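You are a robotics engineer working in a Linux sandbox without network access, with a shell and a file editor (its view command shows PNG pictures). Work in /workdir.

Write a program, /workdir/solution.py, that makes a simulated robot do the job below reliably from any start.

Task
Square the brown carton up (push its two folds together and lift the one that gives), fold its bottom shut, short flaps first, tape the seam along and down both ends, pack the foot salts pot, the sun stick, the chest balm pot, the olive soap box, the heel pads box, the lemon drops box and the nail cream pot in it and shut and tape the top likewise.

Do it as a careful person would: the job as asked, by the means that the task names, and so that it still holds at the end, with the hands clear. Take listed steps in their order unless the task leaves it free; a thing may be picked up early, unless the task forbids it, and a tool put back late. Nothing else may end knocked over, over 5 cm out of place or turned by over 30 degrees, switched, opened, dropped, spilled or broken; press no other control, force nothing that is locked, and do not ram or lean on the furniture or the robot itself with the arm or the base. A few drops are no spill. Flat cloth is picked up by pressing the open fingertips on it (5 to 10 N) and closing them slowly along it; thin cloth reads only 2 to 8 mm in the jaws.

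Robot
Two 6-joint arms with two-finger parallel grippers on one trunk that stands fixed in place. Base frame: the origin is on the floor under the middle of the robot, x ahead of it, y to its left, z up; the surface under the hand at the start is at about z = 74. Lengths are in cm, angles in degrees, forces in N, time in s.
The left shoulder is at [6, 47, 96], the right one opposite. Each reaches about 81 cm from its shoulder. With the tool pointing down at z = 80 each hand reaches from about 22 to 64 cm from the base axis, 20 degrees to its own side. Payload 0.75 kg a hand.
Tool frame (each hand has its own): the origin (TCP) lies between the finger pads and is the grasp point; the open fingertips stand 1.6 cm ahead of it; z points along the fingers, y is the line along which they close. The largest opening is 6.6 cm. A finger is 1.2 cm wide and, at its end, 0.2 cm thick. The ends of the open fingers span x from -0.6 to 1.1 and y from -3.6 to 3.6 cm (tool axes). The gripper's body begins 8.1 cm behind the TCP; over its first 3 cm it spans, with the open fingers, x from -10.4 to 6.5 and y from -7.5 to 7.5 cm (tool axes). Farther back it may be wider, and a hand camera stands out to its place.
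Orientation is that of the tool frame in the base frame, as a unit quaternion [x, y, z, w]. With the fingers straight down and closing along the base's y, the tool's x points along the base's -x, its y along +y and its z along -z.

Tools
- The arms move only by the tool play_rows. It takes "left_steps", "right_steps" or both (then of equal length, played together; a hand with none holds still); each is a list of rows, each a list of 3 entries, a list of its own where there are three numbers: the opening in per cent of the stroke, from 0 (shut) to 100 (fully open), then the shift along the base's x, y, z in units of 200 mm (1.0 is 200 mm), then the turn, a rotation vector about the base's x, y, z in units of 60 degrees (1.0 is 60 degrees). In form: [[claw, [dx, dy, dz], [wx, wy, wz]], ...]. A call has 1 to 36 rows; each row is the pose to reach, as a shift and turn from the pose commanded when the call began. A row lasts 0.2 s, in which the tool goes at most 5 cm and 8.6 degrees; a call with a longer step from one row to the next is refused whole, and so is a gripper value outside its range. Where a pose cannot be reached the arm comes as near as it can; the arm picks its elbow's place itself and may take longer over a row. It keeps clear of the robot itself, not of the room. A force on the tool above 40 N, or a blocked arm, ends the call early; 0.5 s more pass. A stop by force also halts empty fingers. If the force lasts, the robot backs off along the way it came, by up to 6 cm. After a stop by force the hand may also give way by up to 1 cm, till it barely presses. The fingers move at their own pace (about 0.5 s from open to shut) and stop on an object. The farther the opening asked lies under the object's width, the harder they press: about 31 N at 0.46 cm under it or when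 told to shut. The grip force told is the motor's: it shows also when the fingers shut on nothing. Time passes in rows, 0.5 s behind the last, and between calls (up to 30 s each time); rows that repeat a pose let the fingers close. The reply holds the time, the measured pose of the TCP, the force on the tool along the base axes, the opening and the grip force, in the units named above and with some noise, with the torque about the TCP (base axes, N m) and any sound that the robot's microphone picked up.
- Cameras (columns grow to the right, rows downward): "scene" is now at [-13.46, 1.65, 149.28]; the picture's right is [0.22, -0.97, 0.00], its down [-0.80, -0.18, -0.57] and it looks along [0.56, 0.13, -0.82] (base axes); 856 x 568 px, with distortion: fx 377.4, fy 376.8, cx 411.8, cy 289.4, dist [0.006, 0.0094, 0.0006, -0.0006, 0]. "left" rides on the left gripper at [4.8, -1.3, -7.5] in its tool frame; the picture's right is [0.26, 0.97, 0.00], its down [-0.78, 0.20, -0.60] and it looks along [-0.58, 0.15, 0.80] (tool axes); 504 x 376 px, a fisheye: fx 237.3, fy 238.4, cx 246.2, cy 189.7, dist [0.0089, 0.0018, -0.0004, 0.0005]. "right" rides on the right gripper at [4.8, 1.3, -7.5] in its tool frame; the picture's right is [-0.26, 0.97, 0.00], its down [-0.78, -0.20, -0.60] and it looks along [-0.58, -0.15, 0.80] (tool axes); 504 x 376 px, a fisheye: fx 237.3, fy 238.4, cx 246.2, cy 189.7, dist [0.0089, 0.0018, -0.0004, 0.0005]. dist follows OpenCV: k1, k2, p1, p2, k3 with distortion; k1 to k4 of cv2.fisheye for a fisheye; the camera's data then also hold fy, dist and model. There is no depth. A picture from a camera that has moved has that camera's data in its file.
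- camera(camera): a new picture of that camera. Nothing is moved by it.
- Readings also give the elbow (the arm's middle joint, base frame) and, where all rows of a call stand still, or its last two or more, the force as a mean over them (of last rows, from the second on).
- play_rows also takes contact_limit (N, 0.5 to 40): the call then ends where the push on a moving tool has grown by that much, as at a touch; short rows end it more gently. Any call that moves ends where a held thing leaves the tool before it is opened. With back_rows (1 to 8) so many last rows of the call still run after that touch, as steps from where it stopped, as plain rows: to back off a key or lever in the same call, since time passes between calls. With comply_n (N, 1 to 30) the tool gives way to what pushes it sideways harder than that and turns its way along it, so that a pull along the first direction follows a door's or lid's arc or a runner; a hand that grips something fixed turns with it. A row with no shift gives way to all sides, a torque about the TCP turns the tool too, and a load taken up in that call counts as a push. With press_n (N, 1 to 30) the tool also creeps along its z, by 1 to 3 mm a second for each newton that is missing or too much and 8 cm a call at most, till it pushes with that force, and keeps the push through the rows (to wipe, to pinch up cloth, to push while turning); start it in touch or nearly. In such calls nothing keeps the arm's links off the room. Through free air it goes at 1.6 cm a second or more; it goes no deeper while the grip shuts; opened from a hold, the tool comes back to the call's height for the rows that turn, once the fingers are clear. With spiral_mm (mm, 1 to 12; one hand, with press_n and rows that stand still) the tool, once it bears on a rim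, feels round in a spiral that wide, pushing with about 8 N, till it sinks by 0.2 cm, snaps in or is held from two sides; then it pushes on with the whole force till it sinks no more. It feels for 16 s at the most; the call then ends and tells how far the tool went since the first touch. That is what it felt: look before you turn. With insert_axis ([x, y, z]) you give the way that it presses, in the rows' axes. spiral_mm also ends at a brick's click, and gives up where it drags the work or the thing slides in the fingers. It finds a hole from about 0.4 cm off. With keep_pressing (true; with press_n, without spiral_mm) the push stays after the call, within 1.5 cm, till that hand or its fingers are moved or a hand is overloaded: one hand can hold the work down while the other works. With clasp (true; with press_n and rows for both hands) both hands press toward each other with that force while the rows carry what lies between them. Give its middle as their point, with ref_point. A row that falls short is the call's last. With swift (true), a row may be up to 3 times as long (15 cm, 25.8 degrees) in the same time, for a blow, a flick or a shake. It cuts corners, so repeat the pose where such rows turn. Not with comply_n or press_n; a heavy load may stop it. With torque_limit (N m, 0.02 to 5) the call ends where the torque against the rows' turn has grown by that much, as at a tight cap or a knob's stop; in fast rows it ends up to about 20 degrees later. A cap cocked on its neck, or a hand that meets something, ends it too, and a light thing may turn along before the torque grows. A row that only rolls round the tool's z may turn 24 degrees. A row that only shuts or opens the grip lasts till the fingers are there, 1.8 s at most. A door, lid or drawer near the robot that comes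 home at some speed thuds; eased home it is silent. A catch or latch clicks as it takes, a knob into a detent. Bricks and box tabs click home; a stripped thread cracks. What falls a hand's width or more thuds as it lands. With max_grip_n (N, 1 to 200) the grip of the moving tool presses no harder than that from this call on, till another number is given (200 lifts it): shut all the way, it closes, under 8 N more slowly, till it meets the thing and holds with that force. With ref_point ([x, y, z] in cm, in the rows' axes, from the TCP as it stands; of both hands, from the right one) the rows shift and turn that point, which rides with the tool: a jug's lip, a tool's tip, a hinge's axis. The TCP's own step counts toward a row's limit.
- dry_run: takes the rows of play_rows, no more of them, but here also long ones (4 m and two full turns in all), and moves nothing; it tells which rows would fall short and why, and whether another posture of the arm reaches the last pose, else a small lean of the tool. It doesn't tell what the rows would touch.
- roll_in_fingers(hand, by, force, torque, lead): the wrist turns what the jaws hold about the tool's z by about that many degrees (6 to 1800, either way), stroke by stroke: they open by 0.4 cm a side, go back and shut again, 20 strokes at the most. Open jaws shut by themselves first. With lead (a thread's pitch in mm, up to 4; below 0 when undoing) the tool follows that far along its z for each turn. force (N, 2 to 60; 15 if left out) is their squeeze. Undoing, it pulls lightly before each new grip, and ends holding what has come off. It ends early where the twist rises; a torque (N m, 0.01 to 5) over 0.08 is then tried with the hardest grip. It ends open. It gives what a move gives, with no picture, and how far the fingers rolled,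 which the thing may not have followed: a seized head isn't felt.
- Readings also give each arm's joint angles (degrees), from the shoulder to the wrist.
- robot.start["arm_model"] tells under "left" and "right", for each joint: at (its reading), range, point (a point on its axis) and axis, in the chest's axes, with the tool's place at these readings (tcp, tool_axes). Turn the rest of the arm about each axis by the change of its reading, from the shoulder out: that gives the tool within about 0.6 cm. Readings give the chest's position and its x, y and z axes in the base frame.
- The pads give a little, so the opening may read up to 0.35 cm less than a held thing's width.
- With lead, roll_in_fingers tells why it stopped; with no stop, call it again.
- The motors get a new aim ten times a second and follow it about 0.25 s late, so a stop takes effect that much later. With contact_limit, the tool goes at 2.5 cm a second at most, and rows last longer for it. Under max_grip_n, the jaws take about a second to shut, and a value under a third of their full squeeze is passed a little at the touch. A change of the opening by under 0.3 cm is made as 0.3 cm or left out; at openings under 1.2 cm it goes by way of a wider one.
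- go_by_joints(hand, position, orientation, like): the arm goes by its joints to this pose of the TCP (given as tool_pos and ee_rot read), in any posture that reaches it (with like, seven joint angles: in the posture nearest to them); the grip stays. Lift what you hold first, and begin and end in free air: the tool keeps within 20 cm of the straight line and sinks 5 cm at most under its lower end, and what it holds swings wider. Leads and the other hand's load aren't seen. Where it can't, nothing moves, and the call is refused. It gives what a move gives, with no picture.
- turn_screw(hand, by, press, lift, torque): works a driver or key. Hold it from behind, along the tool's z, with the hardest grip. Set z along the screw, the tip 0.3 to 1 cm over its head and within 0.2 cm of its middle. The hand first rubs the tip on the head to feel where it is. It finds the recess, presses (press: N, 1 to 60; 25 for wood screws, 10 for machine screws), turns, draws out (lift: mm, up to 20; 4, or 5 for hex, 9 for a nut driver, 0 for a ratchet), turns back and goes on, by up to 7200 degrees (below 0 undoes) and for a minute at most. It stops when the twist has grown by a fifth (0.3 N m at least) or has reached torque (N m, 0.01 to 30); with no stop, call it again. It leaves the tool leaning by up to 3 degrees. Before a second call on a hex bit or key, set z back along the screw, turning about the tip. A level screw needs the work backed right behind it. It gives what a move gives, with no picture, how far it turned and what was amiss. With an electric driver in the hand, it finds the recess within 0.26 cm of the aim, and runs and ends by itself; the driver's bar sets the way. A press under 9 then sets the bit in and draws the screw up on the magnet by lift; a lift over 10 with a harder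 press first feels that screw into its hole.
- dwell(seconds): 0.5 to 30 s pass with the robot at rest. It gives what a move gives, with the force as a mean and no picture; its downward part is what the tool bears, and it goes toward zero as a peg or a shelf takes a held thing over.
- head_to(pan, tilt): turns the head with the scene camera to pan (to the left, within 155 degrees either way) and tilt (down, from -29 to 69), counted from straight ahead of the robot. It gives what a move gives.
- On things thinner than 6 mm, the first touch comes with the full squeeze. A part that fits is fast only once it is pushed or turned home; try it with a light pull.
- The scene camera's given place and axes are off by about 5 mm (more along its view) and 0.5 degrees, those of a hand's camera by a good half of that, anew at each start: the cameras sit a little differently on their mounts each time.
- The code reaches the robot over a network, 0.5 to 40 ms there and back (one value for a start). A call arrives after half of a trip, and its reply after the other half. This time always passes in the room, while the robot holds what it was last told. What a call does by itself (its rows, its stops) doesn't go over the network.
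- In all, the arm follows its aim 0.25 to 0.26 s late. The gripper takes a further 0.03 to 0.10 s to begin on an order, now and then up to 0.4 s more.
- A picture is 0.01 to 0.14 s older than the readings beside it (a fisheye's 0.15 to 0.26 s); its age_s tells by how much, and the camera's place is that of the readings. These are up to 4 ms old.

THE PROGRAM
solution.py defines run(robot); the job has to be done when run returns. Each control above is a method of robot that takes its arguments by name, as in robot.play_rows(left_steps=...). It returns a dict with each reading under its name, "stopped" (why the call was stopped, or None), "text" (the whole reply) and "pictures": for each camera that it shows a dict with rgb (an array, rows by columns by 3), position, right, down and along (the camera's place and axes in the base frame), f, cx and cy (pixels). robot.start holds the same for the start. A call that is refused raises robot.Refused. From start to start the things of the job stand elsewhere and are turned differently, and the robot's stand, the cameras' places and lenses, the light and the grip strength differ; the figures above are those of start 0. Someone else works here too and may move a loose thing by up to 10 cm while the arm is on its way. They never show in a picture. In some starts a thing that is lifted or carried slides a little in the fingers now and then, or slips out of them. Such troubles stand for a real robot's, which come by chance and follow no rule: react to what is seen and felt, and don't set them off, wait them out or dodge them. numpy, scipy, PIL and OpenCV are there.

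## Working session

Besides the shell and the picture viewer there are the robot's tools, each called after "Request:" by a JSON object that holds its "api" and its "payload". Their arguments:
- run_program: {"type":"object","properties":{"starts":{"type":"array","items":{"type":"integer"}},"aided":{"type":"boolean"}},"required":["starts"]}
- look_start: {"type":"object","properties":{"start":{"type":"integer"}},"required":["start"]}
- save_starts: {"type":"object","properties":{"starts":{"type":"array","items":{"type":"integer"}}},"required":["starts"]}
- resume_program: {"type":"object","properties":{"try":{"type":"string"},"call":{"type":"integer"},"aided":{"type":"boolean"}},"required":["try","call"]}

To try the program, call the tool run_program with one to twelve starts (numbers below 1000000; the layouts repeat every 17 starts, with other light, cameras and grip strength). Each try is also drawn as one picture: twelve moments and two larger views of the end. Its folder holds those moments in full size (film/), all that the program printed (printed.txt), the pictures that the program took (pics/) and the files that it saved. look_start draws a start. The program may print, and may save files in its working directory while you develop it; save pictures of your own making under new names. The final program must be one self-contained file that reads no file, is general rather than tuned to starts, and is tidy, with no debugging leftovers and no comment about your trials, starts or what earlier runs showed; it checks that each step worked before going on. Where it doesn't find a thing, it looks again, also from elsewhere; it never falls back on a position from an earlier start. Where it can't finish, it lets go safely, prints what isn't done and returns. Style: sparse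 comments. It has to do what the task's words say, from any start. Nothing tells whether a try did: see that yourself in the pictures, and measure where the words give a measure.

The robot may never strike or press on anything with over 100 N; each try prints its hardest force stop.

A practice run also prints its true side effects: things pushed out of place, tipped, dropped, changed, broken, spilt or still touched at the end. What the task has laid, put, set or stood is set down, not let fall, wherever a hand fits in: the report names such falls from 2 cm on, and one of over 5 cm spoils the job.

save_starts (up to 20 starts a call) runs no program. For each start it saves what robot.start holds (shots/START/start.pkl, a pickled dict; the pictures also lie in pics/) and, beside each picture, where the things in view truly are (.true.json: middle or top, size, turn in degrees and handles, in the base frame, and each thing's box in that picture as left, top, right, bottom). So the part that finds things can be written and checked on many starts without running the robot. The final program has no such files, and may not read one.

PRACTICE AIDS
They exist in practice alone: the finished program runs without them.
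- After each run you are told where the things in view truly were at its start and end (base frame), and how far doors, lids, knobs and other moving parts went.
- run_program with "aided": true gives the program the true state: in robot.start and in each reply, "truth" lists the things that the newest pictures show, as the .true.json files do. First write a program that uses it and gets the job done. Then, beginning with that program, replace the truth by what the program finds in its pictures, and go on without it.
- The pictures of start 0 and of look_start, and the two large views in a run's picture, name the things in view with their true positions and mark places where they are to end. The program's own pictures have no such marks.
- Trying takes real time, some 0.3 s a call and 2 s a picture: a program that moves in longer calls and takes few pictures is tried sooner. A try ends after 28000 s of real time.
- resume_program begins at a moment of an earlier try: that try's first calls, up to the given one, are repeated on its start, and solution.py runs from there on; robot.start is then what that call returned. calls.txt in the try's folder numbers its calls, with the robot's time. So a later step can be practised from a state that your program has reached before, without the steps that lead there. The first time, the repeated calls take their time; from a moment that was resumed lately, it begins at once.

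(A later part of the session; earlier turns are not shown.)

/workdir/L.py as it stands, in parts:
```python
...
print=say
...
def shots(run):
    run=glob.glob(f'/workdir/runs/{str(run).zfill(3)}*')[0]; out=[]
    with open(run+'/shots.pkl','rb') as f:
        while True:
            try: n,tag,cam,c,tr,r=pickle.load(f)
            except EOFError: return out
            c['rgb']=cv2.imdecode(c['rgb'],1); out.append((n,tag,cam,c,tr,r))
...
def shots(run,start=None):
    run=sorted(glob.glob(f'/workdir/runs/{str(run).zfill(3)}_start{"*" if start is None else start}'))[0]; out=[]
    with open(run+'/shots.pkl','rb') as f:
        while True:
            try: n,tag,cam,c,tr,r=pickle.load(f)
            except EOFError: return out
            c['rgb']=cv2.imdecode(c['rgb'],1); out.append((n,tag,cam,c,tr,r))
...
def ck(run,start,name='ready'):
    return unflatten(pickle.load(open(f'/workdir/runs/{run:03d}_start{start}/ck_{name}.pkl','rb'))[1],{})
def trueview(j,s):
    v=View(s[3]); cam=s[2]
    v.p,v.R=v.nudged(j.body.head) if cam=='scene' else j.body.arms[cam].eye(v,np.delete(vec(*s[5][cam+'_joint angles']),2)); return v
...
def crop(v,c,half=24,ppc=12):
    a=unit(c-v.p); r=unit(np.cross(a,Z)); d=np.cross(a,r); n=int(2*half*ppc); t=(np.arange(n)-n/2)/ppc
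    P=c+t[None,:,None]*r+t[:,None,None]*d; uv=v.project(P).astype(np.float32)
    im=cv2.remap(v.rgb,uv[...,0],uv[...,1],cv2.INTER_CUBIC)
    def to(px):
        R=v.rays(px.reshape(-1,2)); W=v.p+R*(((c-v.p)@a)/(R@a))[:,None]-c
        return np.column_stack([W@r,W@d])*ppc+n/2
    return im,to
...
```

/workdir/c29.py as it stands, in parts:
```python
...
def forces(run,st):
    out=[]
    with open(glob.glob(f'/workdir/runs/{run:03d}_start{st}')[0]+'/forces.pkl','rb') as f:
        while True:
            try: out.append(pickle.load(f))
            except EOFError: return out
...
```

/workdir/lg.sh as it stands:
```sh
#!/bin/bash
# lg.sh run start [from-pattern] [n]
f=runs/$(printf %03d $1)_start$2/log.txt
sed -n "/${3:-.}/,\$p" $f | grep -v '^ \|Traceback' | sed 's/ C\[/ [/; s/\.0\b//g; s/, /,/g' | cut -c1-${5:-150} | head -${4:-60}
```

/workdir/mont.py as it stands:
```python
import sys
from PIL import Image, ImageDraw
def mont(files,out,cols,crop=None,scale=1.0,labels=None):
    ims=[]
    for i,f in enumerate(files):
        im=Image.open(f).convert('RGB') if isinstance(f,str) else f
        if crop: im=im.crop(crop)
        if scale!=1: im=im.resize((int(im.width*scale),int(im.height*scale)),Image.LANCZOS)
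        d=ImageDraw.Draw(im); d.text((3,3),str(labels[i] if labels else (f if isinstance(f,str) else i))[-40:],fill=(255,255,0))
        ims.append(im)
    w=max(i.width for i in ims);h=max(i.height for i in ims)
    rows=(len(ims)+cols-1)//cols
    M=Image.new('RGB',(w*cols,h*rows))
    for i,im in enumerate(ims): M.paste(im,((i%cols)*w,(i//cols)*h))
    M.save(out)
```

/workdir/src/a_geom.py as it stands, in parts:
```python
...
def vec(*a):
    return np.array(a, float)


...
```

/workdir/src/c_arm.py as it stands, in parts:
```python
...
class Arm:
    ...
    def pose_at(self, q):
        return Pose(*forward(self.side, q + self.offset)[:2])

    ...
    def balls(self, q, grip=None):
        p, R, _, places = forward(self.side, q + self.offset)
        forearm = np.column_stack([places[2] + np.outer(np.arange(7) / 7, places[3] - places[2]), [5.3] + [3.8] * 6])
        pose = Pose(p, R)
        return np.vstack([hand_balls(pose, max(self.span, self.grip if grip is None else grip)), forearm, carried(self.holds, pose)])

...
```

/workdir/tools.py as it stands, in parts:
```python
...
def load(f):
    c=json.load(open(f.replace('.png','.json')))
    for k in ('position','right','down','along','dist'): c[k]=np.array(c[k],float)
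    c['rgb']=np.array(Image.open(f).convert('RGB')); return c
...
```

View /workdir/v/a.png

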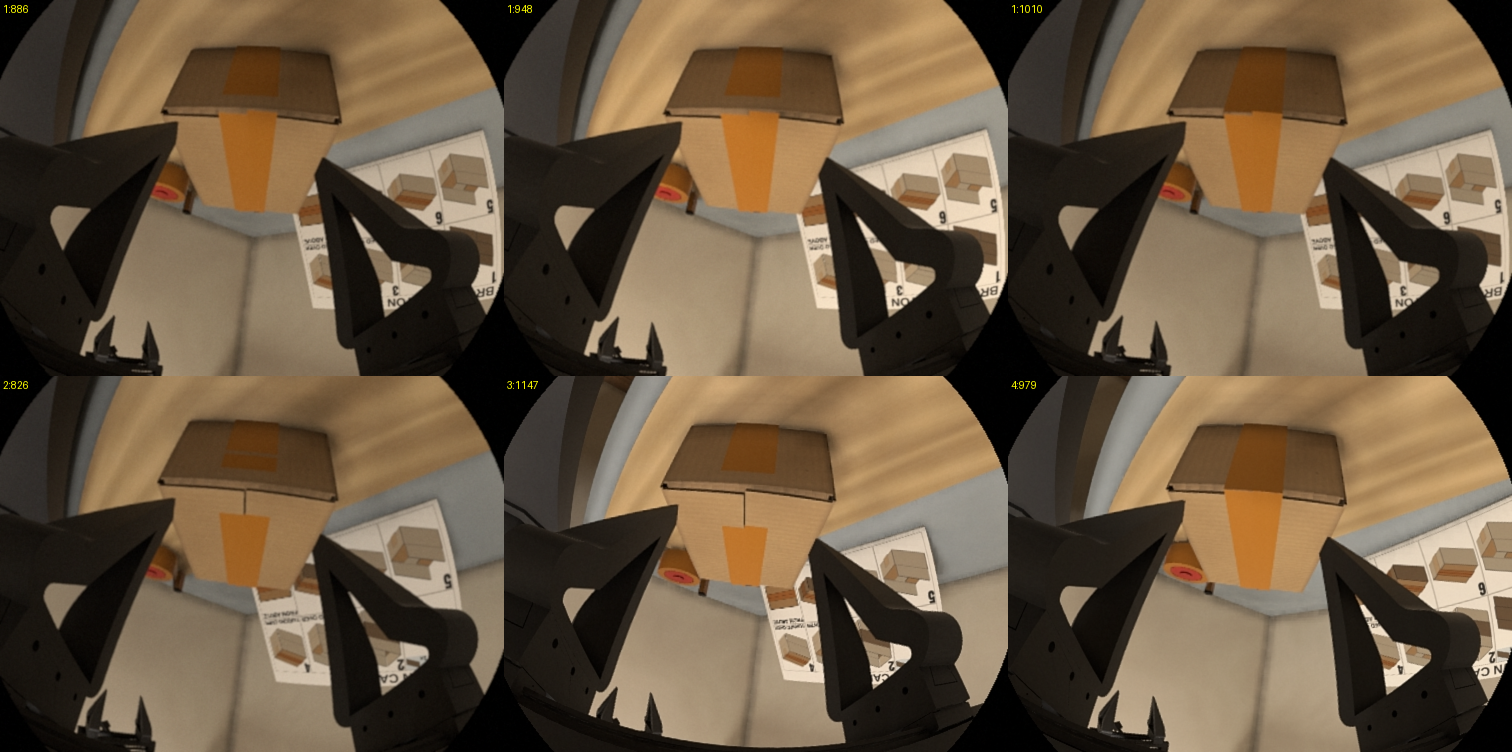

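```bash
cd /workdir; for s in 1 2 3 4 5 6; do echo "-- $s"; grep -h '^[0-9]* (-3, 1.8\|^[0-9]* (15, \|^[0-9]* (12.2, -2.8\|^hold\|^\[' runs/102_start$s/log.txt | sed 's/b[tb]=.*=[0-9]*//; s/box([^)]*)//; s/side[-0-9]*//; s/^[0-9]* ([^)]*) //; s/droop/d/; s/lean/l/' | awk '/^hold/{printf "%s %s %s %s|",$2,$3,$4,$5; next} /^\[/{print " => " $0; next} {printf " %s |", $0}' | sed 's/ rip/r/g; s/ snap/S/g; s/  */ /g; s/True/T/g'; done
```

```text
-- 1
[-1.03 0.01 -0.5 ]| read(0.1,-2.4,1.6) true(0.0,-3.9,1.8) l34 d37 rr | read(0.4,15.1,-1.7) true(0.1,14.5,-1.8) l68 d38 rrrr | read(0.4,12.4,-2.6) true(-0.2,12.7,-3.6) l64 d37 r | => [T] [1 1 1 1 1 1 1 1 1 1 1 1 1]
[-0.88 -0.02 -0.55] [0.| read(-0.6,-2.4,1.5) true(-0.0,-4.5,1.8) l36 d41 rrr | read(-0.6,14.9,-2.0) true(-0.4,14.4,-2.5) l68 d42 rrrr | read(-0.9,12.3,-2.8) true(-0.9,12.5,-4.2) l65 d41 Sr | => [T] [1 1 1 1 1 1 1 1 1 1 1 0 1]
[-0.85 -0.02 -0.49] [| read(-0.5,-2.6,1.6) true(-0.0,-4.4,1.8) l35 d42 rrr | read(-0.2,14.8,-1.8) true(0.4,14.1,-2.2) l68 d43 rrrr | read(-0.6,12.4,-2.6) true(-0.1,12.6,-4.1) l64 d42 Sr | => [T, T] [1 1 1 1 1 1 1 1 1 1 1 0 1]
[-0.68 -0.04 -0.48] [| read(-0.0,-2.6,1.7) true(0.4,-4.1,1.8) l34 d42 rr | read(0.5,15.1,-1.4) true(0.7,14.5,-1.7) l68 d42 rrrr | read(0.5,12.4,-2.3) true(0.7,12.6,-3.6) l65 d42 r | => [T, T, T] [1 1 1 1 1 1 1 1 1 1 1 1 1]
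-- 2
[-1.15 0.06 0.28] [-0.| read(0.2,-2.5,1.8) true(-0.1,-4.7,1.8) l36 d38 rr | read(0.7,15.4,-1.5) true(0.4,14.2,-1.6) l69 d37 rrrr | read(0.4,12.8,-2.1) true(0.0,12.5,-3.6) l65 d36 r | => [T] [1 1 1 1 1 1 1 1 1 1 1 1 1]
[-1.23 0.09 0.45] [| read(0.4,-2.2,1.9) true(-0.0,-2.9,1.8) l31 d39 rr | read(0.8,15.5,-1.0) true(-1.1,15.3,-1.1) l68 d39 rrr | read(0.7,12.2,-1.6) true(-1.3,12.6,-2.4) l66 d38 Sr | => [T] [1 1 1 1 1 1 1 1 1 1 0 0 1]
[-0.97 0.01 0.07] [| read(0.4,-2.3,1.9) true(0.6,-3.1,1.7) l32 d43 rr | read(1.0,15.5,-0.9) true(1.3,14.9,-1.1) l68 d42 rrrr | read(1.1,12.5,-1.7) true(1.2,12.6,-2.9) l65 d41 r | => [T, T] [1 1 1 1 1 1 1 1 1 1 1 1 1]
-- 3
[-0.94 0.05 0.35] [0.| read(0.3,-2.4,1.7) true(-0.0,-3.5,1.8) l33 d39 | read(0.3,15.3,-1.8) true(0.6,14.8,-2.1) l68 d39 | read(0.3,12.2,-2.4) true(0.4,12.7,-3.3) l66 d39 | => [False] [0 0 0 0 0 0 0 0 0 0 0 0 0]
[-0.97 0.03 0.3 ]| read(-0.3,-2.5,1.4) true(-0.7,-4.1,1.8) l35 d40 rr | read(0.2,14.9,-1.5) true(-0.5,14.3,-1.5) l69 d39 rrrr | read(0.1,11.9,-2.3) true(-1.0,12.7,-4.1) l63 d38 r | => [T] [1 1 1 1 1 1 1 1 1 1 1 1 1]
[-1.05 0. 0.02] [-0.| read(-0.9,-2.6,1.3) true(-0.6,-4.8,1.7) l37 d39 rrr | read(-1.0,14.9,-1.9) true(-0.8,14.3,-2.3) l69 d39 rrr | read(-1.0,12.2,-2.8) true(-1.1,12.5,-4.5) l65 d39 Sr | => [T] [1 1 1 1 1 1 1 1 1 0 0 0 1]
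[-1.04 0.03 0.33] [0.| read(-0.3,-2.3,1.7) true(-0.2,-3.9,1.8) l34 d41 rr | read(0.1,15.2,-1.1) true(0.0,14.7,-1.6) l68 d40 rrrr | read(0.2,12.6,-2.2) true(0.4,12.6,-3.4) l66 d42 r | => [T, T] [1 1 1 1 1 1 1 1 1 1 1 1 1]
-- 4
[-0.99 0.03 -0.08] [| read(-0.1,-2.4,1.6) true(-0.3,-3.9,1.8) l33 d38 rr | read(0.2,14.9,-1.6) true(0.6,14.1,-2.3) l66 d40 rrrr | read(0.1,12.1,-2.2) true(0.1,12.5,-4.3) l61 d39 r | => [T] [1 1 1 1 1 1 1 1 1 1 1 1 1]
[-1.17 0.01 -0.11] [0.| read(0.4,-2.0,1.7) true(0.4,-3.0,1.8) l31 d40 rr | read(1.2,15.6,-0.9) true(1.2,15.1,-0.9) l67 d40 rrrr | read(1.3,12.4,-1.8) true(0.9,12.6,-2.8) l64 d38 r | => [T] [1 1 1 1 1 1 1 1 1 1 1 1 1]
-- 5
[-0.7 0.01 -0.28] [-0.| read(0.0,-2.6,1.8) true(-0.1,-4.1,1.8) l34 d40 rr | read(0.3,15.1,-1.3) true(-0.1,14.4,-1.5) l67 d39 rrrr | read(0.4,12.4,-2.0) true(-0.3,12.6,-3.3) l63 d38 r | => [T] [1 1 1 1 1 1 1 1 1 1 1 1 1]
[-0.86 0.02 -0.25] [-0.| read(-0.1,-2.4,1.7) true(-0.0,-3.9,1.8) l34 d39 rr | read(0.5,15.1,-1.5) true(0.7,14.6,-1.6) l67 d40 rrrr | read(0.3,12.3,-2.2) true(0.3,12.5,-3.3) l64 d40 rr | => [T] [1 1 1 1 1 1 1 1 1 1 1 1 1]
-- 6
[-0.81 0.08 0.55] [| read(0.2,-2.4,1.8) true(-0.3,-3.4,1.7) l33 d41 rr | read(0.7,15.4,-1.4) true(-0.0,14.7,-1.6) l68 d40 rrrr | read(0.5,12.5,-2.1) true(-0.4,12.5,-3.0) l65 d40 r | => [T] [1 1 1 1 1 1 1 1 1 1 1 1 1]
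[-0.72 0.08 0.76] [-0.| read(0.2,-2.5,1.8) true(-0.2,-3.9,1.8) l34 d41 rr | read(0.5,15.1,-1.4) true(-0.7,14.4,-1.7) l68 d41 rrrr | read(0.4,12.6,-2.3) true(-0.8,12.5,-3.4) l65 d41 r | => [T] [1 1 1 1 1 1 1 1 1 1 1 1 1]
```

```bash
cd /workdir; for r in 099 100; do grep -A6 '^BESIDE' runs/${r}_start0/solution.py | grep 'ALONG\|DOWN_THE\|CUT'; grep -h '^[0-9]* (1[0-9]' runs/${r}_start0/log.txt | sed 's/b[tb]=.*=[0-9]*//' | cut -c1-150 | head -14; done
```

```text
ALONG_THE_TOP = ((10.6, 1.8, 38, 3, 8), (10.8, 3, 42), (13.5, 3.5, 60), (14.3, 1.5, 68), (13.8, 0, 68))
DOWN_THE_WALL = ((12.2, 0, 68, -9), (12.2, -1, 68, -9, 3), (12.2, -2, 68, -9, 3))
CUT = ((12.2, -3.2, 68, -9, 3), (12.2, -3.2, 38, -8), (14, -3.2, 38))
413 (13.8, 0, 68) read(0.7,13.9,0.3) true(1.1,12.6,0.4) lean68 side-0 droop35 box(-0.7,0.6)  rip rip rip rip
416 (12.2, -2, 68, -9, 3) read(1.4,13.4,-0.3) true(1.4,12.5,-0.5) lean70 side2 droop34 box(-0.5,0.6)  rip
418 (14, -3.2, 38) read(1.4,14.1,-0.5) true(1.2,12.6,-0.1) lean46 side2 droop33 box(-0.6,0.5) 
420 (17, 7, 25) read(0.2,16.7,6.3) true(0.8,16.4,5.8) lean24 side-1 droop36 box(-0.6,0.5) 
478 (13.8, 0, 68) read(1.1,14.1,0.3) true(0.9,13.3,0.5) lean67 side-0 droop38 box(-0.4,0.7)  rip rip rip rip
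482 (12.2, -2, 68, -9, 3) read(1.1,13.0,-0.5) true(0.5,12.6,-0.7) lean70 side-0 droop37 box(-0.3,0.6)  rip
484 (14, -3.2, 38) read(0.7,13.8,-0.9) true(0.2,12.6,0.0) lean46 side1 droop37 box(-0.3,0.5) 
486 (17, 7, 25) read(-0.0,16.8,6.5) true(0.1,16.4,6.5) lean25 side-1 droop39 box(-0.3,0.5) 
546 (13.8, 0, 68) read(0.8,13.9,0.8) true(0.7,12.7,0.7) lean67 side-1 droop36 box(-0.4,0.7)  rip rip rip rip
549 (12.2, -2, 68, -9, 3) read(0.7,12.1,-2.3) true(0.7,12.5,-4.3) lean61 side-1 droop36 box(-0.4,0.7)  rip
551 (14, -3.2, 38) read(-0.1,14.0,-3.6) true(0.2,14.7,-4.7) lean33 side0 droop37 box(-0.3,0.7)  snap
553 (17, 7, 25) read(0.0,16.9,6.4) true(1.1,16.9,5.6) lean22 side2 droop39 box(-0.4,0.7) 
ALONG_THE_TOP = ((10.6, 1.8, 38, 3, 8), (10.8, 3, 42), (13.5, 3.5, 60), (14.3, 1.5, 68), (13.8, 0, 68))
DOWN_THE_WALL = ((12.2, 0, 68, -9), (12.2, -2, 68, -9, 5))
CUT, TAIL = ((12.2, 0, 68, -9), (12.2, 0, 38, -8), (14, 0, 38)), 2.8
412 (13.8, 0, 68) read(0.7,14.3,0.8) true(1.0,13.4,0.9) lean66 side1 droop36 box(-0.6,0.7)  rip rip rip rip
414 (12.2, -2, 68, -9, 5) read(1.0,12.9,-0.5) true(0.8,12.5,-0.5) lean68 side1 droop35 box(-0.5,0.6)  rip
416 (12.2, -2.5, 68, -9, 7) read(0.9,13.1,-0.9) true(0.9,12.5,-0.6) lean69 side2 droop35 box(-0.5,0.6) 
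418 (12.2, -2.5, 68, -9, 9) read(0.9,13.3,-1.2) true(0.6,12.5,-0.6) lean70 side1 droop34 box(-0.5,0.6) 
420 (12.2, -2.5, 68, -9, 11) read(0.8,13.5,-1.8) true(0.9,12.4,-0.5) lean71 side2 droop35 box(-0.5,0.6) 
422 (12.2, -2.5, 68, -9, 13) read(0.6,13.9,-2.6) true(1.0,12.6,-0.7) lean73 side2 droop36 box(-0.5,0.6) 
424 (12.2, -2.5, 68, -9, 15) read(0.1,12.1,-6.8) true(0.6,12.7,-7.7) lean55 side-3 droop36 box(-0.5,0.6) 
426 (14, np.float64(-6.828313511662969), 38) read(0.3,14.3,-6.3) true(0.2,15.4,-6.8) lean33 side-1 droop35 box(-0.4,0.5) 
428 (14, np.float64(-6.828313511662969), 30) read(0.2,14.2,-6.5) true(0.7,15.0,-6.7) lean26 side1 droop37 box(-0.4,0.5) 
430 (17, 7, 25) read(0.4,17.1,7.2) true(1.1,17.3,7.0) lean22 side2 droop38 box(-0.4,0.5) 
489 (13.8, 0, 68) read(0.1,13.6,0.2) true(0.6,12.9,0.2) lean67 side0 droop38 box(-0.5,0.6)  rip rip rip rip
491 (12.2, -2, 68, -9, 5) read(0.3,13.1,-0.6) true(0.7,12.4,-0.4) lean70 side2 droop37 box(-0.4,0.6)  rip
493 (12.2, -2.5, 68, -9, 7) read(0.3,13.3,-1.0) true(0.7,12.5,-0.6) lean71 side2 droop37 box(-0.5,0.5) 
495 (12.2, -2.5, 68, -9, 9) read(0.2,13.4,-1.4) true(0.6,12.6,-0.6) lean72 side2 droop37 box(-0.5,0.5) 
```

```bash
cd /workdir; ./lg.sh 102 3 '^== folding and taping its bottom' 78 190 | tail -62 | sed 's/np.float64([^)]*)//'
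```

```text
402 across l(1.7,0.6,1.1)o0 r(-0.9,1,-0.1)o4 a=87 bb=60 fb=63 lb=89 rb=99 [29.1,-19.8,87.5] y-38 t90
404 right out l(0.9,0.3,0.9)o0 r(0,-0.1,-0)o6.6 a=89 bb=62 fb=35 lb=88 rb=88 [29.7,-20.8,87.6] y-35 t90
406 down l(-1,-0.4,-0.5)o0 r(0,-0.1,0.1)o6.6 a=89 bb=90 fb=35 lb=90 rb=90 [30,-20.5,87.5] y-35 t90
410 seen (34.5,-14.4,54.3,-0.9,90,90,90,90) 66 | a=89 bb=90 fb=35 lb=90 rb=90 [30,-20.5,87.5] y-35 t90
gapes 2.225836882392945
gun [ 43.75 -44.68   1.42] [ 43.43 -44.81   0.82]
422 ready read(0.1,-17.7,0.5) true(-0.3,-17.7,-0.5) lean7 side-1 droop39 box(0.1,-0) bb=90 fb=35 lb=90
hold [-0.94  0.05  0.35] [0.   0.58 0.1 ]
steepest 68
427 (-14.5,-4.2,15) read(-0.4,-14.4,-4.4) true(-1,-14.5,-4.4) lean15 side-0 droop39 box(0.1,-0.1) bb=90 fb=35 lb=90
431 (-11.8,-3,15,9) read(0.1,-10.4,-3.5) true(-0.5,-12.6,-3.5) lean19 side-1 droop39 box(0.1,-0.1) bb=90 fb=35 lb=90
433 (-12.5,1,15,3) read(0.2,-11.6,1.1) true(-0.1,-12.5,0.8) lean16 side0 droop40 box(0.1,0) bb=90 fb=35 lb=90
435 (-3,1.8,30,3,8) read(0.3,-2.4,1.7) true(-0,-3.5,1.8) lean33 side-0 droop39 box(0.2,-0) bb=90 fb=35 lb=90
439 (15,-2.2,68) read(0.3,15.3,-1.8) true(0.6,14.8,-2.1) lean68 side-1 droop39 box(-0.2,-0) bb=90 fb=35 lb=90
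441 (12.2,-2.8,68,-9,3) read(0.3,12.2,-2.4) true(0.4,12.7,-3.3) lean66 side-1 droop39 box(-0.1,-0.5) bb=90 fb=35 lb=90
443 (14,,38) read(0.1,14,-2.1) true(0.8,15.2,-3.1) lean35 side1 droop41 box(-0.1,-0.6) bb=90 fb=35 lb=90
445 (14,,30) read(0.2,14.1,-2.1) true(0.8,15.5,-3) lean27 side1 droop41 box(0,-0.6) bb=90 fb=35 lb=90
447 (17,7,25) read(0.2,16.8,7) true(1,18.5,6.1) lean22 side2 droop41 box(0,-0.6) bb=90 fb=35 lb=90
450 (-18,1,8) read(0.2,-18.2,1.5) true(0.3,-17.1,1) lean6 side2 droop41 box(-0.1,-0.6) bb=53 fb=35 lb=89
462 seen (35,-14.7,54.8,-3.1,90,90,90,90) 84 | a=92 bb=53 fb=35 lb=89 rb=88 [30.8,-21.3,87.5] y-35 t90
[False] [0 0 0 0 0 0 0 0 0 0 0 0 0]
476 seen (35,-14.7,55.2,-2.2,52,89.4,35.2,95.5) 95 | a=92 bb=53 fb=35 lb=89 rb=88 [30.8,-21.3,87.5] y-35 t90
clasped -0.4685512810939123
485 clasp l(-0.1,-0.5,0.7)o6.6 r(0.1,0.1,0.2)o6.6 a=89 lb=86 rb=88 [30.9,-21.5,87.7] y-33 t90
487 rolled l(-0.2,-0.7,0.7)o6.6 r(0.2,-0.1,-0.1)o6.6 a=88 lb=87 rb=88 [29.7,-18.6,88.9] y-44 t89
489 down l(-0.1,-0.4,-0)o6.6 r(0.1,0.1,0.1)o6.6 a=88 lb=87 rb=88 [29.7,-18.3,90.7] y-44 t91
491 free l(0.1,-0.2,-0.2)o6.6 r(-0,0.1,-0.2)o6.6 a=89 bb=50 fb=30 lb=86 rb=88 [29.7,-18.2,87.5] y-46 t90
498 seen (35.3,-12.9,43.4,1.1,48.8,88.3,31,88.3) 105 | a=89 bb=50 fb=30 lb=86 rb=88 [29.7,-18.2,87.5] y-46 t90
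506 in l(-4.7,-2.1,-0.5)o0 r(0.2,0.6,1)o0 a=89 bb=85 fb=30 lb=89 rb=90 [26.7,-20.4,87.6] y-51 t90
STOP 507 stopped in row 8 (left hand): the arm was blocked (hand on the other arm); the commanded pose is now the measured one
508 bent l(0,0,0)o0 r(0,0,0)o0 a=89 bb=65 fb=30 lb=88 rb=89 [25.5,-21.4,87.5] y-46 t90
STOP 509 stopped in row 6 (left hand): the force on the tool passed its limit at 40 N (the readings are from after the stop) (hand on the other arm); the comma
518 seen (32.6,-16.1,45.1,-0.1,-5.3,81.1,23.2,83.1) 107 | a=90 bb=-5 fb=22 lb=82 rb=83 [27.2,-21.7,87.5] y-45 t90
526 in l(-0.1,-0.1,1.2)o0 r(0.3,0.3,1.3)o0 a=90 bb=-5 fb=22 lb=82 rb=83 [26.8,-22,87.5] y-45 t90
528 bent l(-1,-0.6,0.4)o0 r(-0.1,0.4,0.3)o0 a=90 bb=-35 fb=-36 lb=59 rb=60 [26.3,-22.8,87.5] y-43 t90
536 seen (32,-17.1,47.3,1.4,-1.2,55.8,-6.6,60.8) 104 | a=88 bb=-2 fb=-5 lb=59 rb=60 [26.5,-22.6,87.5] y-43 t90
543 pinch l(0.2,-0.2,-0.6)o6.6 r(0.1,0.1,0.1)o0.2 a=87 bb=-2 fb=-6 lb=59 rb=60 [26.8,-22.4,87.5] y-43 t90
545 carried l(0.2,-0.1,-0.6)o6.6 r(-0,0.2,0.1)o0.2 a=86 bb=-2 fb=-9 lb=59 rb=60 [29.2,-17.7,88.6] y-47 t93
553 seen (35.2,-12.4,43.3,3.5,-1.6,56.3,-5,57.7) 112 | a=86 bb=-2 fb=-5 lb=59 rb=60 [29.4,-17.4,87.5] y-47 t90
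562 arc l(0.4,-0,0.4)o6.6 r(-0.5,1,0.4)o6.6 a=88 fb=-5 ft=-3 lb=112 rb=113 [29.7,-17.1,87.5] y-47 t90
564 roll l(0.5,0.2,-0)o4.1 r(-1.3,1.4,-0.1)o4.1 a=88 bb=-5 fb=60 lb=100 rb=99 [29,-17.8,87.5] y-49 t90
566 left out l(-0.1,-0,0.1)o6.6 r(-0.7,0.8,-0)o4.2 a=88 bb=-5 fb=62 ft=4 lb=89 rb=101 [29.4,-18.1,87.9] y-49 t90
572 seen (35.3,-13.1,41,2.2,-5.1,78.3,50.9,94.7) 68 | a=88 bb=-5 fb=63 ft=4 lb=89 rb=101 [29.4,-18.2,88] y-49 t90
578 across l(0.1,-0.3,1.5)o0 r(-1,1,-0.1)o4 a=88 bb=60 fb=62 lb=89 rb=99 [29.1,-18.3,87.5] y-47 t90
580 right out l(0,-0.3,1.5)o0 r(-0.1,0.3,-0)o6.6 a=88 bb=60 fb=59 lb=89 rb=89 [29.1,-18.3,87.5] y-47 t90
582 down l(-0.6,-0.4,-0.4)o0 r(-0.1,0.2,0.1)o6.6 a=88 bb=90 fb=90 lb=90 rb=90 [29.4,-18.4,87.5] y-47 t90
586 seen (35.2,-13.3,43.1,1.6,90,90,90,90) 71 | a=88 bb=90 fb=90 lb=90 rb=90 [29.5,-18.3,87.5] y-47 t90
gapes 0.3921873591650111
gun [ 43.43 -44.81   0.82] [ 43.01 -45.03  -0.13]
599 ready read(0,-17,0.5) true(-0,-16.9,-0.4) lean6 side-0 droop40 box(0.2,-0) bb=90 fb=90 lb=90
hold [-0.97  0.03  0.3 ] [-0.    0.01  0.42]
steepest 68
604 (-14.5,-4.2,15) read(-0,-14.5,-4) true(-0.4,-14.5,-4.1) lean15 side0 droop40 box(0.2,-0) bb=90 fb=90 lb=90
606 (-11.8,-3,15,9) read(0,-10.5,-3.5) true(-0.6,-12.6,-3.5) lean18 side-1 droop39 box(0.2,-0) bb=90 fb=90 lb=90 rip
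608 (-12.5,1,15,3) read(0.1,-11.6,0.7) true(-0.7,-12.5,0.5) lean16 side-1 droop39 box(0.2,-0) bb=90 fb=90 lb=90 rip
610 (-3,1.8,30,3,8) read(-0.3,-2.5,1.4) true(-0.7,-4.1,1.8) lean35 side-0 droop40 box(0.2,0) bb=90 fb=90 lb=90 rip rip
614 (15,-2.2,68) read(0.2,14.9,-1.5) true(-0.5,14.3,-1.5) lean69 side-0 droop39 box(0.2,0) bb=90 fb=90 lb=90 rip rip rip rip
616 (12.2,-2.8,68,-9,3) read(0.1,11.9,-2.3) true(-1,12.7,-4.1) lean63 side-2 droop38 box(0.2,-0) bb=90 fb=90 lb=90 rip
618 (14,,38) read(-0.3,13.9,-2.1) true(-0.2,14.4,-2.8) lean37 side1 droop41 box(0.2,-0.1) bb=90 fb=90 lb=90 snap
620 (17,7,25) read(-0.4,16.9,6.8) true(-0.3,17.5,6.2) lean24 side1 droop41 box(0.2,-0.1) bb=90 fb=90 lb=90
623 (-18,1,8) read(0.3,-18.1,1.1) true(0.3,-17.5,0.8) lean6 side1 droop41 box(0.2,-0) bb=90 fb=90 lb=90
635 seen (35.3,-13.2,42.7,2.1,90,90,90,90) 96 | a=88 bb=90 fb=90 lb=90 rb=90 [29.6,-18.3,87.5] y-47 t90
```

```bash
cd /workdir; for s in 1 2 3 4 5 6; do echo "-- $s"; grep -h 'left out\|across\|[0-9] down l.*o0\|STOP.*40 N\|blocked\|gapes' runs/102_start$s/log.txt | sed 's/ r(.*) *o[0-9.]*//; s/[lr][bt]=[-0-9]* //g; s/ C\[/ [/; s/t90//; s/, /,/g' | cut -c1-100; done
```

```text
-- 1
336 left out l(0.2,0.1,0.1)o6.6 a=88 bb=-6 fb=56 [29.9,-17.7,87.9] y-47.0 
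348 across l(1.0,0.3,1.5)o0.0 a=87 bb=60 fb=60 [29.0,-19.5,87.5] y-37.0 
352 down l(-0.6,0.0,-0.2)o0.0 a=90 bb=90 fb=33 [30.7,-19.1,87.5] y-37.0 
gapes 4.8308818798489135
411 left out l(0.3,-0.1,0.2)o6.6 a=88 bb=-6 fb=63 ft=7 [29.1,-18.1,88.0] y-48.0 
423 across l(0.4,-0.0,1.2)o0.0 a=88 bb=63 fb=62 [28.6,-18.3,87.5] y-46.0 
427 down l(-0.5,-0.3,-0.2)o0.0 a=87 bb=90 fb=90 [29.0,-18.2,87.5] y-45.0 
gapes -0.6521020160431741
814 left out l(0.1,-0.0,0.4)o6.6 a=87 bt=60 fb=90 ft=-6 [46.8,-5.3,80.1] y-44.0 
826 across l(0.2,-0.2,1.7)o0.0 a=88 bt=60 fb=90 ft=60 [47.0,-5.6,80.1] y-44.0 
830 down l(-1.0,-0.5,-0.1)o0.0 a=88 bt=90 fb=90 ft=90 [47.3,-6.0,80.1] y-45.0 
gapes -0.22470390615255087
gapes -0.985328590465864
gapes 0.14234061140670662
-- 2
345 left out l(0.1,0.3,0.2)o6.6 a=89 bb=-1 fb=58 [30.1,-18.2,87.9] y-49.0 
357 across l(0.4,-0.2,1.4)o0.0 a=88 bb=61 fb=60 [29.2,-19.1,87.5] y-43.0 
361 down l(-0.3,-0.3,-0.3)o0.0 a=90 bb=90 fb=90 [29.6,-19.8,87.5] y-43.0 
gapes 0.5370933005347887
752 left out l(-0.1,-0.1,-0.0)o6.6 a=89 bt=62 fb=90 ft=-5 [47.0,-6.4,80.1] y-44.0 
764 across l(-0.3,-0.4,1.5)o0.0 a=89 bt=62 fb=90 ft=61 [47.1,-6.6,80.1] y-45.0 
768 down l(-2.0,-1.3,-0.2)o0.0 a=89 bt=90 fb=90 ft=90 [47.9,-6.9,80.1] y-46.0 
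gapes -0.6261168988970749
gapes -1.2537465746604772
-- 3
391 left out l(0.3,0.0,-0.0)o6.6 a=89 bb=-1 fb=59 [30.3,-17.9,87.9] y-49.0 
402 across l(1.7,0.6,1.1)o0.0 a=87 bb=60 fb=63 [29.1,-19.8,87.5] y-38.0 
406 down l(-1.0,-0.4,-0.5)o0.0 a=89 bb=90 fb=35 [30.0,-20.5,87.5] y-35.0 
gapes 2.225836882392945
STOP 507 stopped in row 8 (left hand): the arm was blocked (hand on the other arm); the commanded po
STOP 509 stopped in row 6 (left hand): the force on the tool passed its limit at 40 N (the readings 
566 left out l(-0.1,-0.0,0.1)o6.6 a=88 bb=-5 fb=62 ft=4 [29.4,-18.1,87.9] y-49.0 
578 across l(0.1,-0.3,1.5)o0.0 a=88 bb=60 fb=62 [29.1,-18.3,87.5] y-47.0 
582 down l(-0.6,-0.4,-0.4)o0.0 a=88 bb=90 fb=90 [29.4,-18.4,87.5] y-47.0 
gapes 0.3921873591650111
995 left out l(0.2,0.0,-0.0)o6.6 a=87 bt=63 fb=90 ft=-5 [47.0,-5.9,80.1] y-46.0 
1007 across l(-0.1,-0.3,1.8)o0.0 a=88 bt=63 fb=90 ft=58 [47.2,-6.2,80.1] y-46.0 
STOP 1010 stopped in row 10 (left hand): the force on the tool passed its limit at 40 N (the reading
1011 down l(0.0,0.0,0.0)o0.2 a=88 bt=73 fb=90 ft=72 [47.8,-6.8,80.1] y-48.0 
1074 left out l(-0.1,0.1,-0.0)o6.6 a=88 bt=61 ft=-5 [47.0,-7.3,80.1] y-47.0 
1085 across l(0.3,-0.1,1.4)o0.0 a=88 bt=61 ft=60 [47.1,-7.5,80.1] y-47.0 
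1089 down l(-0.5,-0.1,-0.4)o0.0 a=88 bt=90 ft=90 [47.8,-8.2,80.1] y-48.0 
gapes -0.7301717130154748
gapes -1.4505240428312638
-- 4
336 left out l(0.1,0.1,0.0)o6.6 a=90 bb=-1 fb=55 ft=-2 [30.9,-17.6,87.9] y-48.0 
348 across l(0.7,0.0,1.7)o0.0 a=88 bb=60 fb=57 [30.2,-18.4,87.5] y-43.0 
352 down l(0.0,-0.0,-0.2)o0.0 a=90 bb=90 fb=90 [30.6,-19.0,87.5] y-44.0 
gapes -0.5161454848087095
849 left out l(0.0,-0.0,0.0)o6.6 a=90 bt=61 fb=90 ft=-7 [47.8,-6.2,80.1] y-43.0 
861 across l(0.2,-0.2,1.6)o0.0 a=90 bt=61 fb=90 ft=60 [47.9,-6.3,80.1] y-43.0 
STOP 864 stopped in row 10 (left hand): the force on the tool passed its limit at 40 N (the readings
865 down l(0.0,0.0,0.0)o0.0 a=90 bt=66 fb=90 ft=65 [48.3,-6.8,80.1] y-44.0 
905 left out l(0.1,0.0,-0.1)o6.6 a=90 bt=60 ft=-6 [48.5,-7.2,80.1] y-46.0 
916 across l(0.5,-0.0,1.5)o0.0 a=90 bt=62 ft=61 [48.6,-7.4,80.1] y-46.0 
920 down l(-0.9,-0.5,-0.1)o0.0 a=90 bt=90 ft=90 [48.9,-7.7,80.1] y-46.0 
gapes -1.35797106225106
-- 5
STOP 263 stopped in row 3 (left hand): the force on the tool passed its limit at 40 N (the readings 
394 left out l(0.1,0.1,-0.2)o6.6 a=90 bb=-1 fb=52 ft=-3 [30.2,-17.7,87.8] y-50.0 
405 across l(1.1,0.2,1.1)o0.0 a=88 bb=64 fb=57 [29.1,-19.0,87.5] y-41.0 
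409 down l(-0.7,-0.3,-0.2)o0.0 a=90 bb=90 fb=31 [30.4,-19.0,87.5] y-40.0 
gapes 4.605305956331923
STOP 428 stopped in row 4 (left hand): the arm was blocked (hand on the other arm); the commanded po
STOP 451 stopped in row 10 (left hand): the arm was blocked (hand on the other arm); the commanded p
492 left out l(0.0,0.1,-0.1)o6.6 a=91 bb=-7 fb=65 [28.8,-18.8,87.9] y-47.0 
503 across l(0.2,-0.0,1.0)o0.0 a=89 bb=64 fb=66 [28.3,-19.2,87.5] y-44.0 
507 down l(-0.7,-0.2,-0.3)o0.0 a=89 bb=90 fb=90 [28.7,-19.0,87.5] y-44.0 
gapes -1.3708112309860976
STOP 799 stopped in row 1 (left hand): the arm was blocked (hand on something outside); the commande
911 left out l(0.2,0.0,0.2)o6.6 a=89 bt=61 fb=90 ft=-3 [46.5,-5.9,80.1] y-44.0 
923 across l(0.5,-0.0,1.6)o0.0 a=89 bt=61 fb=90 ft=61 [46.6,-6.1,80.1] y-44.0 
927 down l(-0.9,-0.5,-0.1)o0.0 a=89 bt=90 fb=90 ft=90 [46.8,-6.3,80.1] y-44.0 
gapes -1.1746015779189554
-- 6
613 left out l(0.2,0.2,0.2)o6.6 a=89 bb=-1 fb=58 ft=-2 [30.3,-17.4,87.7] y-47.0 
625 across l(1.0,0.3,1.5)o0.0 a=88 bb=61 fb=61 [29.9,-19.0,87.5] y-40.0 
629 down l(-0.0,-0.1,-0.1)o0.0 a=90 bb=90 fb=90 [30.3,-19.6,87.5] y-40.0 
gapes -1.0737212216060792
1083 left out l(0.0,-0.0,0.0)o6.6 a=90 bt=62 fb=90 ft=-6 [47.3,-4.8,80.1] y-43.0 
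1094 across l(0.1,-0.2,1.4)o0.0 a=90 bt=62 fb=90 ft=61 [47.5,-5.0,80.1] y-44.0 
1098 down l(-0.9,-0.4,-0.1)o0.0 a=90 bt=90 fb=90 ft=90 [47.9,-5.5,80.1] y-44.0 
gapes -1.105092089807676
```

```bash
cd /workdir; cat > c44.py <<'EOF'
from L import *
ims=[];lab=[]
for st,ns in ((3,(1009,1011,1089)),(4,(863,865)),(3,(404,))):
    j=ck(102,st,'s1')
    for s in shots(102,st):
        if s[0] in ns: ims.append(Image.fromarray(crop(trueview(j,s),vec(41,-11,87) if s[0]>600 else vec(35,-13,94),16,14)[0])); lab.append(f'{st}:{s[0]} {s[1]}')
mont(ims,'v/a.png',3,labels=lab)
EOF
OMP_NUM_THREADS=1 python c44.py
```

```text
(no output)
```

View /workdir/v/a.png

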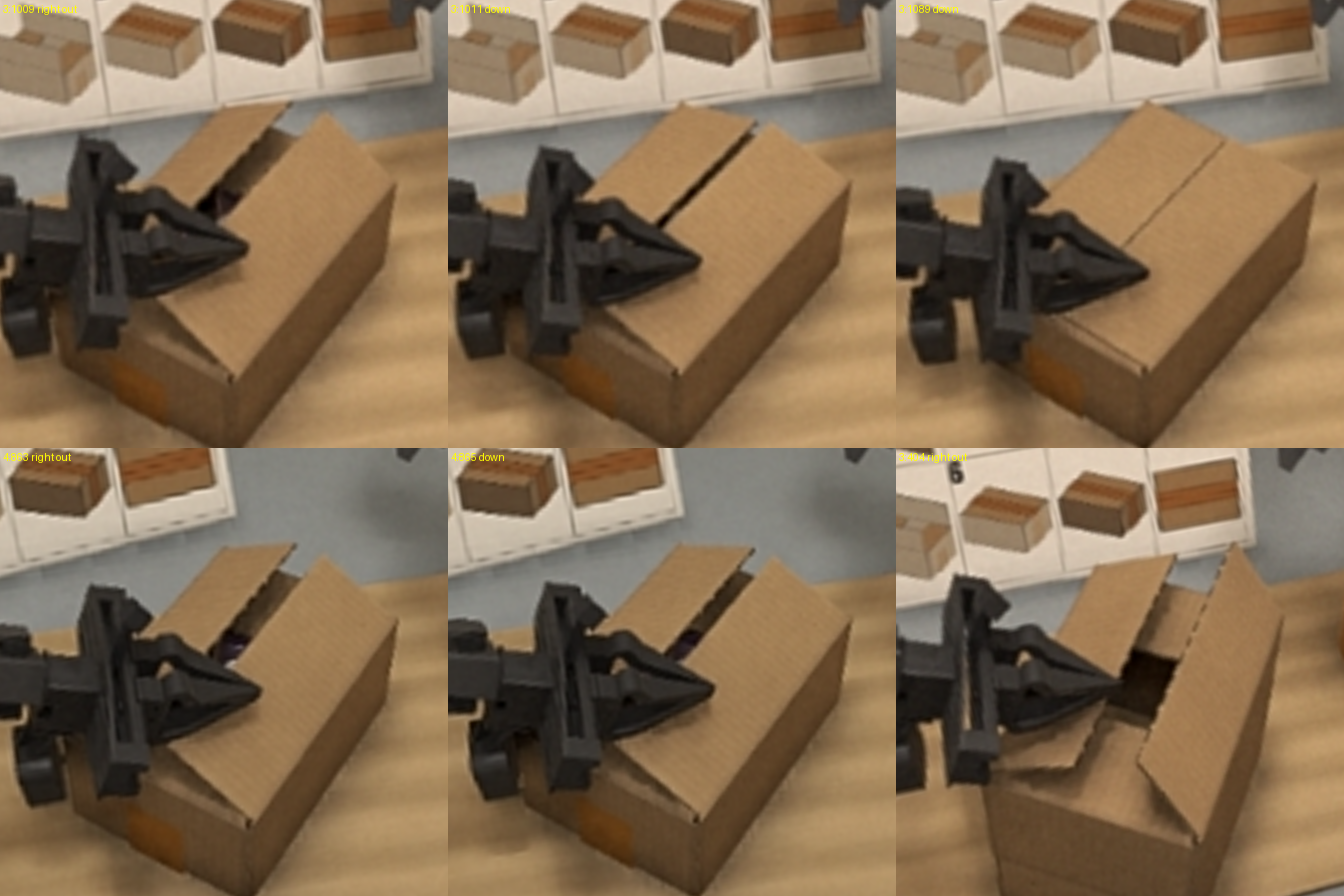

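```bash
cd /workdir; grep -n '' runs/102_start5/log.txt | sed 's/, /,/g' | awk -F: '{ $1=""; print }' | awk '($1>=205 && $1<=300) || ($2>=205 && $2<=300) || ($1>=775 && $1<=830) || ($2>=775 && $2<=830) || /Once/' | cut -c1-210; sed -n '228,236p;258,266p;290,296p;795,801p' runs/102_start5/calls.txt | cut -c1-200
```

```text
 211 hold lemo 1.21 o3.1 (0.4,-0.0,-0.1) tilt1 true (0.6,0.1,-0.1) tilt1
 221 inspect oliv True (32.2,35.3,78.7) tilt0 [32.0,35.4,78.6] 0
 226 oliv True 0.87 (32.1,35.2,78.6) seen (-0.1,-0.1,-0.0) tilt0 true (-0.5,0.1,-0.1) tilt0
 232 hold oliv 0.60 o3.0 (0.0,0.0,-0.3) tilt1 true (0.5,0.3,-0.2) tilt1
 STOP 234 stopped in row 3 (left hand)  the force on the tool changed by as much as was asked; the commanded pose now lies on the row's line,as far along as th
 Once more  the olive soap box met something on its way down.
 249 inspect oliv True (54.3,53.9,75.5) tilt90 [54.1,54.2,75.5] 90
 253 oliv True 1.75 (54.4,53.8,75.8) seen (0.1,-0.1,0.3) tilt86 true (-0.5,0.3,0.0) tilt90
 262 hold oliv 1.10 o5.0 (-0.2,-0.0,0.6) tilt4 true (0.1,0.2,0.2) tilt172
 STOP 263 stopped in row 3 (left hand)  the force on the tool passed its limit at 40 N (the readings are from after the stop); the commanded pose is now the mea
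 STOP 264 stopped in row 8 (left hand)  the force on the tool passed its limit at 42 N (the readings are from after the stop); the commanded pose is now the mea
 277 inspect oliv True (52.2,48.6,78.7) tilt0 [52.0,48.9,78.6] 180
 293 away l(-0.0,0.1,-0.3)o0.2 r(-0.5,-0.2,-0.7)o1.3 a=96 bb=0 rb=-0 C[41.0,10.2,75.1] y-91.0 t0
 STOP 294 stopped in row 9 (right hand)  the force on the tool passed its limit at 56 N (the readings are from after the stop); the commanded pose is now the me
 295 over l(0.0,0.0,0.0)o0.2 r(0.0,0.0,0.0)o1.1 a=135 fb=0 rb=-0 C[40.3,6.6,75.1] y-89.0 t0
 297 back l(-0.0,0.0,0.0)o0.2 r(-0.1,-0.3,-0.9)o3.0 a=102 bb=0 fb=0 rb=-0 C[40.5,7.2,75.1] y-88.0 t0
 775 foot True 1.36 (28.7,9.1,78.5) seen (0.1,-0.0,-0.2) tilt0 true (-0.2,0.4,-0.1) tilt0
 782 hold foot 1.01 o4.3 (-0.1,-0.0,-0.3) tilt2 true (0.2,0.2,-0.4) tilt2
 783 carton (40.8,-11.9,47.2,0.0,-47.5,1.4,-48.8,-0.4) 52 None None
 792 foot False 0.53 (48.8,-14.2,79.2) seen (0.3,-0.2,-0.2) tilt0 true (-0.1,0.4,-0.0) tilt0
 STOP 799 stopped in row 1 (left hand)  the arm was blocked (hand on something outside); the commanded pose is now the measured one
 800 oliv True 1.19 (52.2,48.6,78.7) seen (0.0,0.0,0.0) tilt0 true (-0.1,0.6,-0.1) tilt180
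 807 hold oliv 0.83 o3.0 (-2.4,-0.0,0.2) tilt2 true (-2.1,0.5,0.3) tilt178
 820 oliv True 1.03 (28.5,9.1,78.6) seen (0.0,0.2,-0.1) tilt0 true (-0.2,0.6,-0.1) tilt180
 828 hold oliv 0.89 o3.0 (-0.2,0.0,-0.2) tilt1 true (-0.5,0.2,-0.0) tilt179
 829 carton (41.0,-12.0,47.9,0.0,-48.1,1.4,-49.2,-0.4) 43 [40.7,-11.7,75.7] -42.0
228 323.2 s play_rows
229 324.3 s play_rows
230 329.3 s play_rows
231 330.1 s play_rows
232 330.4 s camera
233 331.6 s play_rows
234 332.7 s play_rows
235 333.7 s play_rows
236 334.8 s play_rows
258 368.6 s play_rows
259 369.7 s go_by_joints
260 373.2 s play_rows
261 373.9 s play_rows
262 374.3 s camera
263 375.6 s play_rows
264 377.7 s play_rows
265 378.8 s play_rows
266 380.6 s play_rows
290 421.2 s play_rows
291 422.8 s play_rows
292 425.1 s play_rows
293 425.1 s camera
294 427.3 s play_rows
295 427.4 s camera
296 430.7 s play_rows
795 1189.4 s play_rows
796 1192.3 s play_rows
797 1193.1 s play_rows
798 1193.8 s play_rows
799 1194.9 s play_rows
800 1195.2 s camera
801 1197.2 s play_rows
```

```bash
cd /workdir; cat > c45.py <<'EOF'
from L import *
import pickle
j=ck(102,5,'s1'); S=shots(102,5)
ims=[];lab=[]
for s in S:
    if s[0] in (232,262,800): ims.append(Image.fromarray(s[3]['rgb'])); lab.append(f'{s[0]} {s[2]}'); a=j.left; q=np.delete(vec(*s[5]['left_joint angles']),2); P=a.pose_at(q); print(s[0],P.p,P.R.T.round(2).tolist(),q); B=a.balls(q,4); print('   ymax',(B[:,1]+B[:,3]).max(), 'xmax',(B[:,0]+B[:,3]).max())
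print(j.board)
F=[]
with open('runs/102_start5/forces.pkl','rb') as f:
    while True:
        try: F.append(pickle.load(f))
        except EOFError: break
for n,st,row in F:
    if n in (231,233,234,261,263,264,265,266,798,799,801,802):
        for h,q,dq,f,t,p in row:
            if h=='left': B=j.left.balls(q,4); print(n,j.left.pose_at(q).p,'dq',dq,'F',f,'T',t,'ymax %.1f'%(B[:,1]+B[:,3]).max())
mont(ims,'v/a.png',3,labels=lab)
EOF
OMP_NUM_THREADS=1 python c45.py
```

```text
232 [54.29 49.97 86.19] [[-1.0, 0.04, 0.0], [0.04, 1.0, -0.02], [-0.0, -0.02, -1.0]] [-3.4 32.5 81.1 -1.1 67.6 -7.5]
   ymax 57.49664877684681 xmax 66.82243486975126
262 [50.15 49.12 86.01] [[-0.47, 0.15, -0.87], [0.17, 0.98, 0.07], [0.86, -0.12, -0.49]] [ -8.8  17.4 137.4 -27.3 -36.2   6.6]
   ymax 57.574234466349225 xmax 52.16936492223062
800 [52.23 46.11 87.92] [[-0.11, -0.99, 0.0], [-0.99, 0.11, -0.0], [0.0, -0.0, -1.0]] [ 1.6 27.1 86.8 -2.1 67.  84.1]
   ymax 58.595462219765 xmax 59.593897820571
[41.59  2.79  0.85]
231 [54.29 49.97 86.19] dq [-5.04 -0.03 -0.38 -1.38 -0.29 -1.74] F [-10.5 -15.1   6.9] T [ 1.61 -0.28  0.41] ymax 57.5
233 [54.37 50.13 80.56] dq [-5.1   0.21  0.01 -0.68 -0.14 -1.41] F [  0.7 -15.5   9.5] T [1.73 0.26 0.16] ymax 57.5
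234 [54.36 50.01 80.31] dq [ 0.03  0.18  0.2   0.05 -0.73  0.39] F [ 4.5 -0.4 -1. ] T [0.05 0.2  0.01] ymax 57.4
261 [50.15 49.12 86.01] dq [-6.69  0.18  0.51  1.51  0.63  4.31] F [  8.  -21.2  10.5] T [1.68 1.12 1.16] ymax 57.6
263 [49.86 49.27 83.02] dq [-6.92  4.2  -0.43  1.43 -1.67 -1.74] F [0.1 0.8 1.4] T [-0.14  0.39 -0.06] ymax 57.6
264 [50.25 49.13 83.13] dq [-6.82  6.59 -1.39  2.23 -1.03 -4.3 ] F [-0.5 -0.1  3. ] T [0.03 0.59 0.05] ymax 57.6
265 [50.32 49.16 83.31] dq [ 0.   -0.26 -0.26 -0.1   0.1  -0.7 ] F [-0.1 -0.4  1.1] T [-0.27  0.16  0.09] ymax 57.6
266 [48.29 49.16 84.05] dq [-6.52 -2.7  -0.68  1.62  0.03 -1.09] F [ 11.6 -23.6 -25.1] T [ 0.32 -0.76  1.32] ymax 57.6
798 [52.25 46.22 87.97] dq [-5.89 -0.01  0.36 -0.3  -0.28 -1.63] F [  2.9 -17.5  11.1] T [3.37 0.08 0.26] ymax 58.7
799 [52.23 46.11 87.92] dq [-8.87 -0.09  0.33 -0.53 -0.13 -2.09] F [-3.7  0.8 -0.5] T [-0.04 -0.12  0.  ] ymax 58.6
801 [52.09 46.28 80.54] dq [-8.78  0.93 -0.5  -0.21  0.1  -2.06] F [ 0.1 -8.7  8.1] T [1.86 0.11 0.12] ymax 58.7
802 [52.1  46.28 80.45] dq [-8.78  0.93 -0.7  -0.21  0.5  -1.96] F [ 2.7 -8.9  9.7] T [1.67 0.26 0.15] ymax 58.7
```

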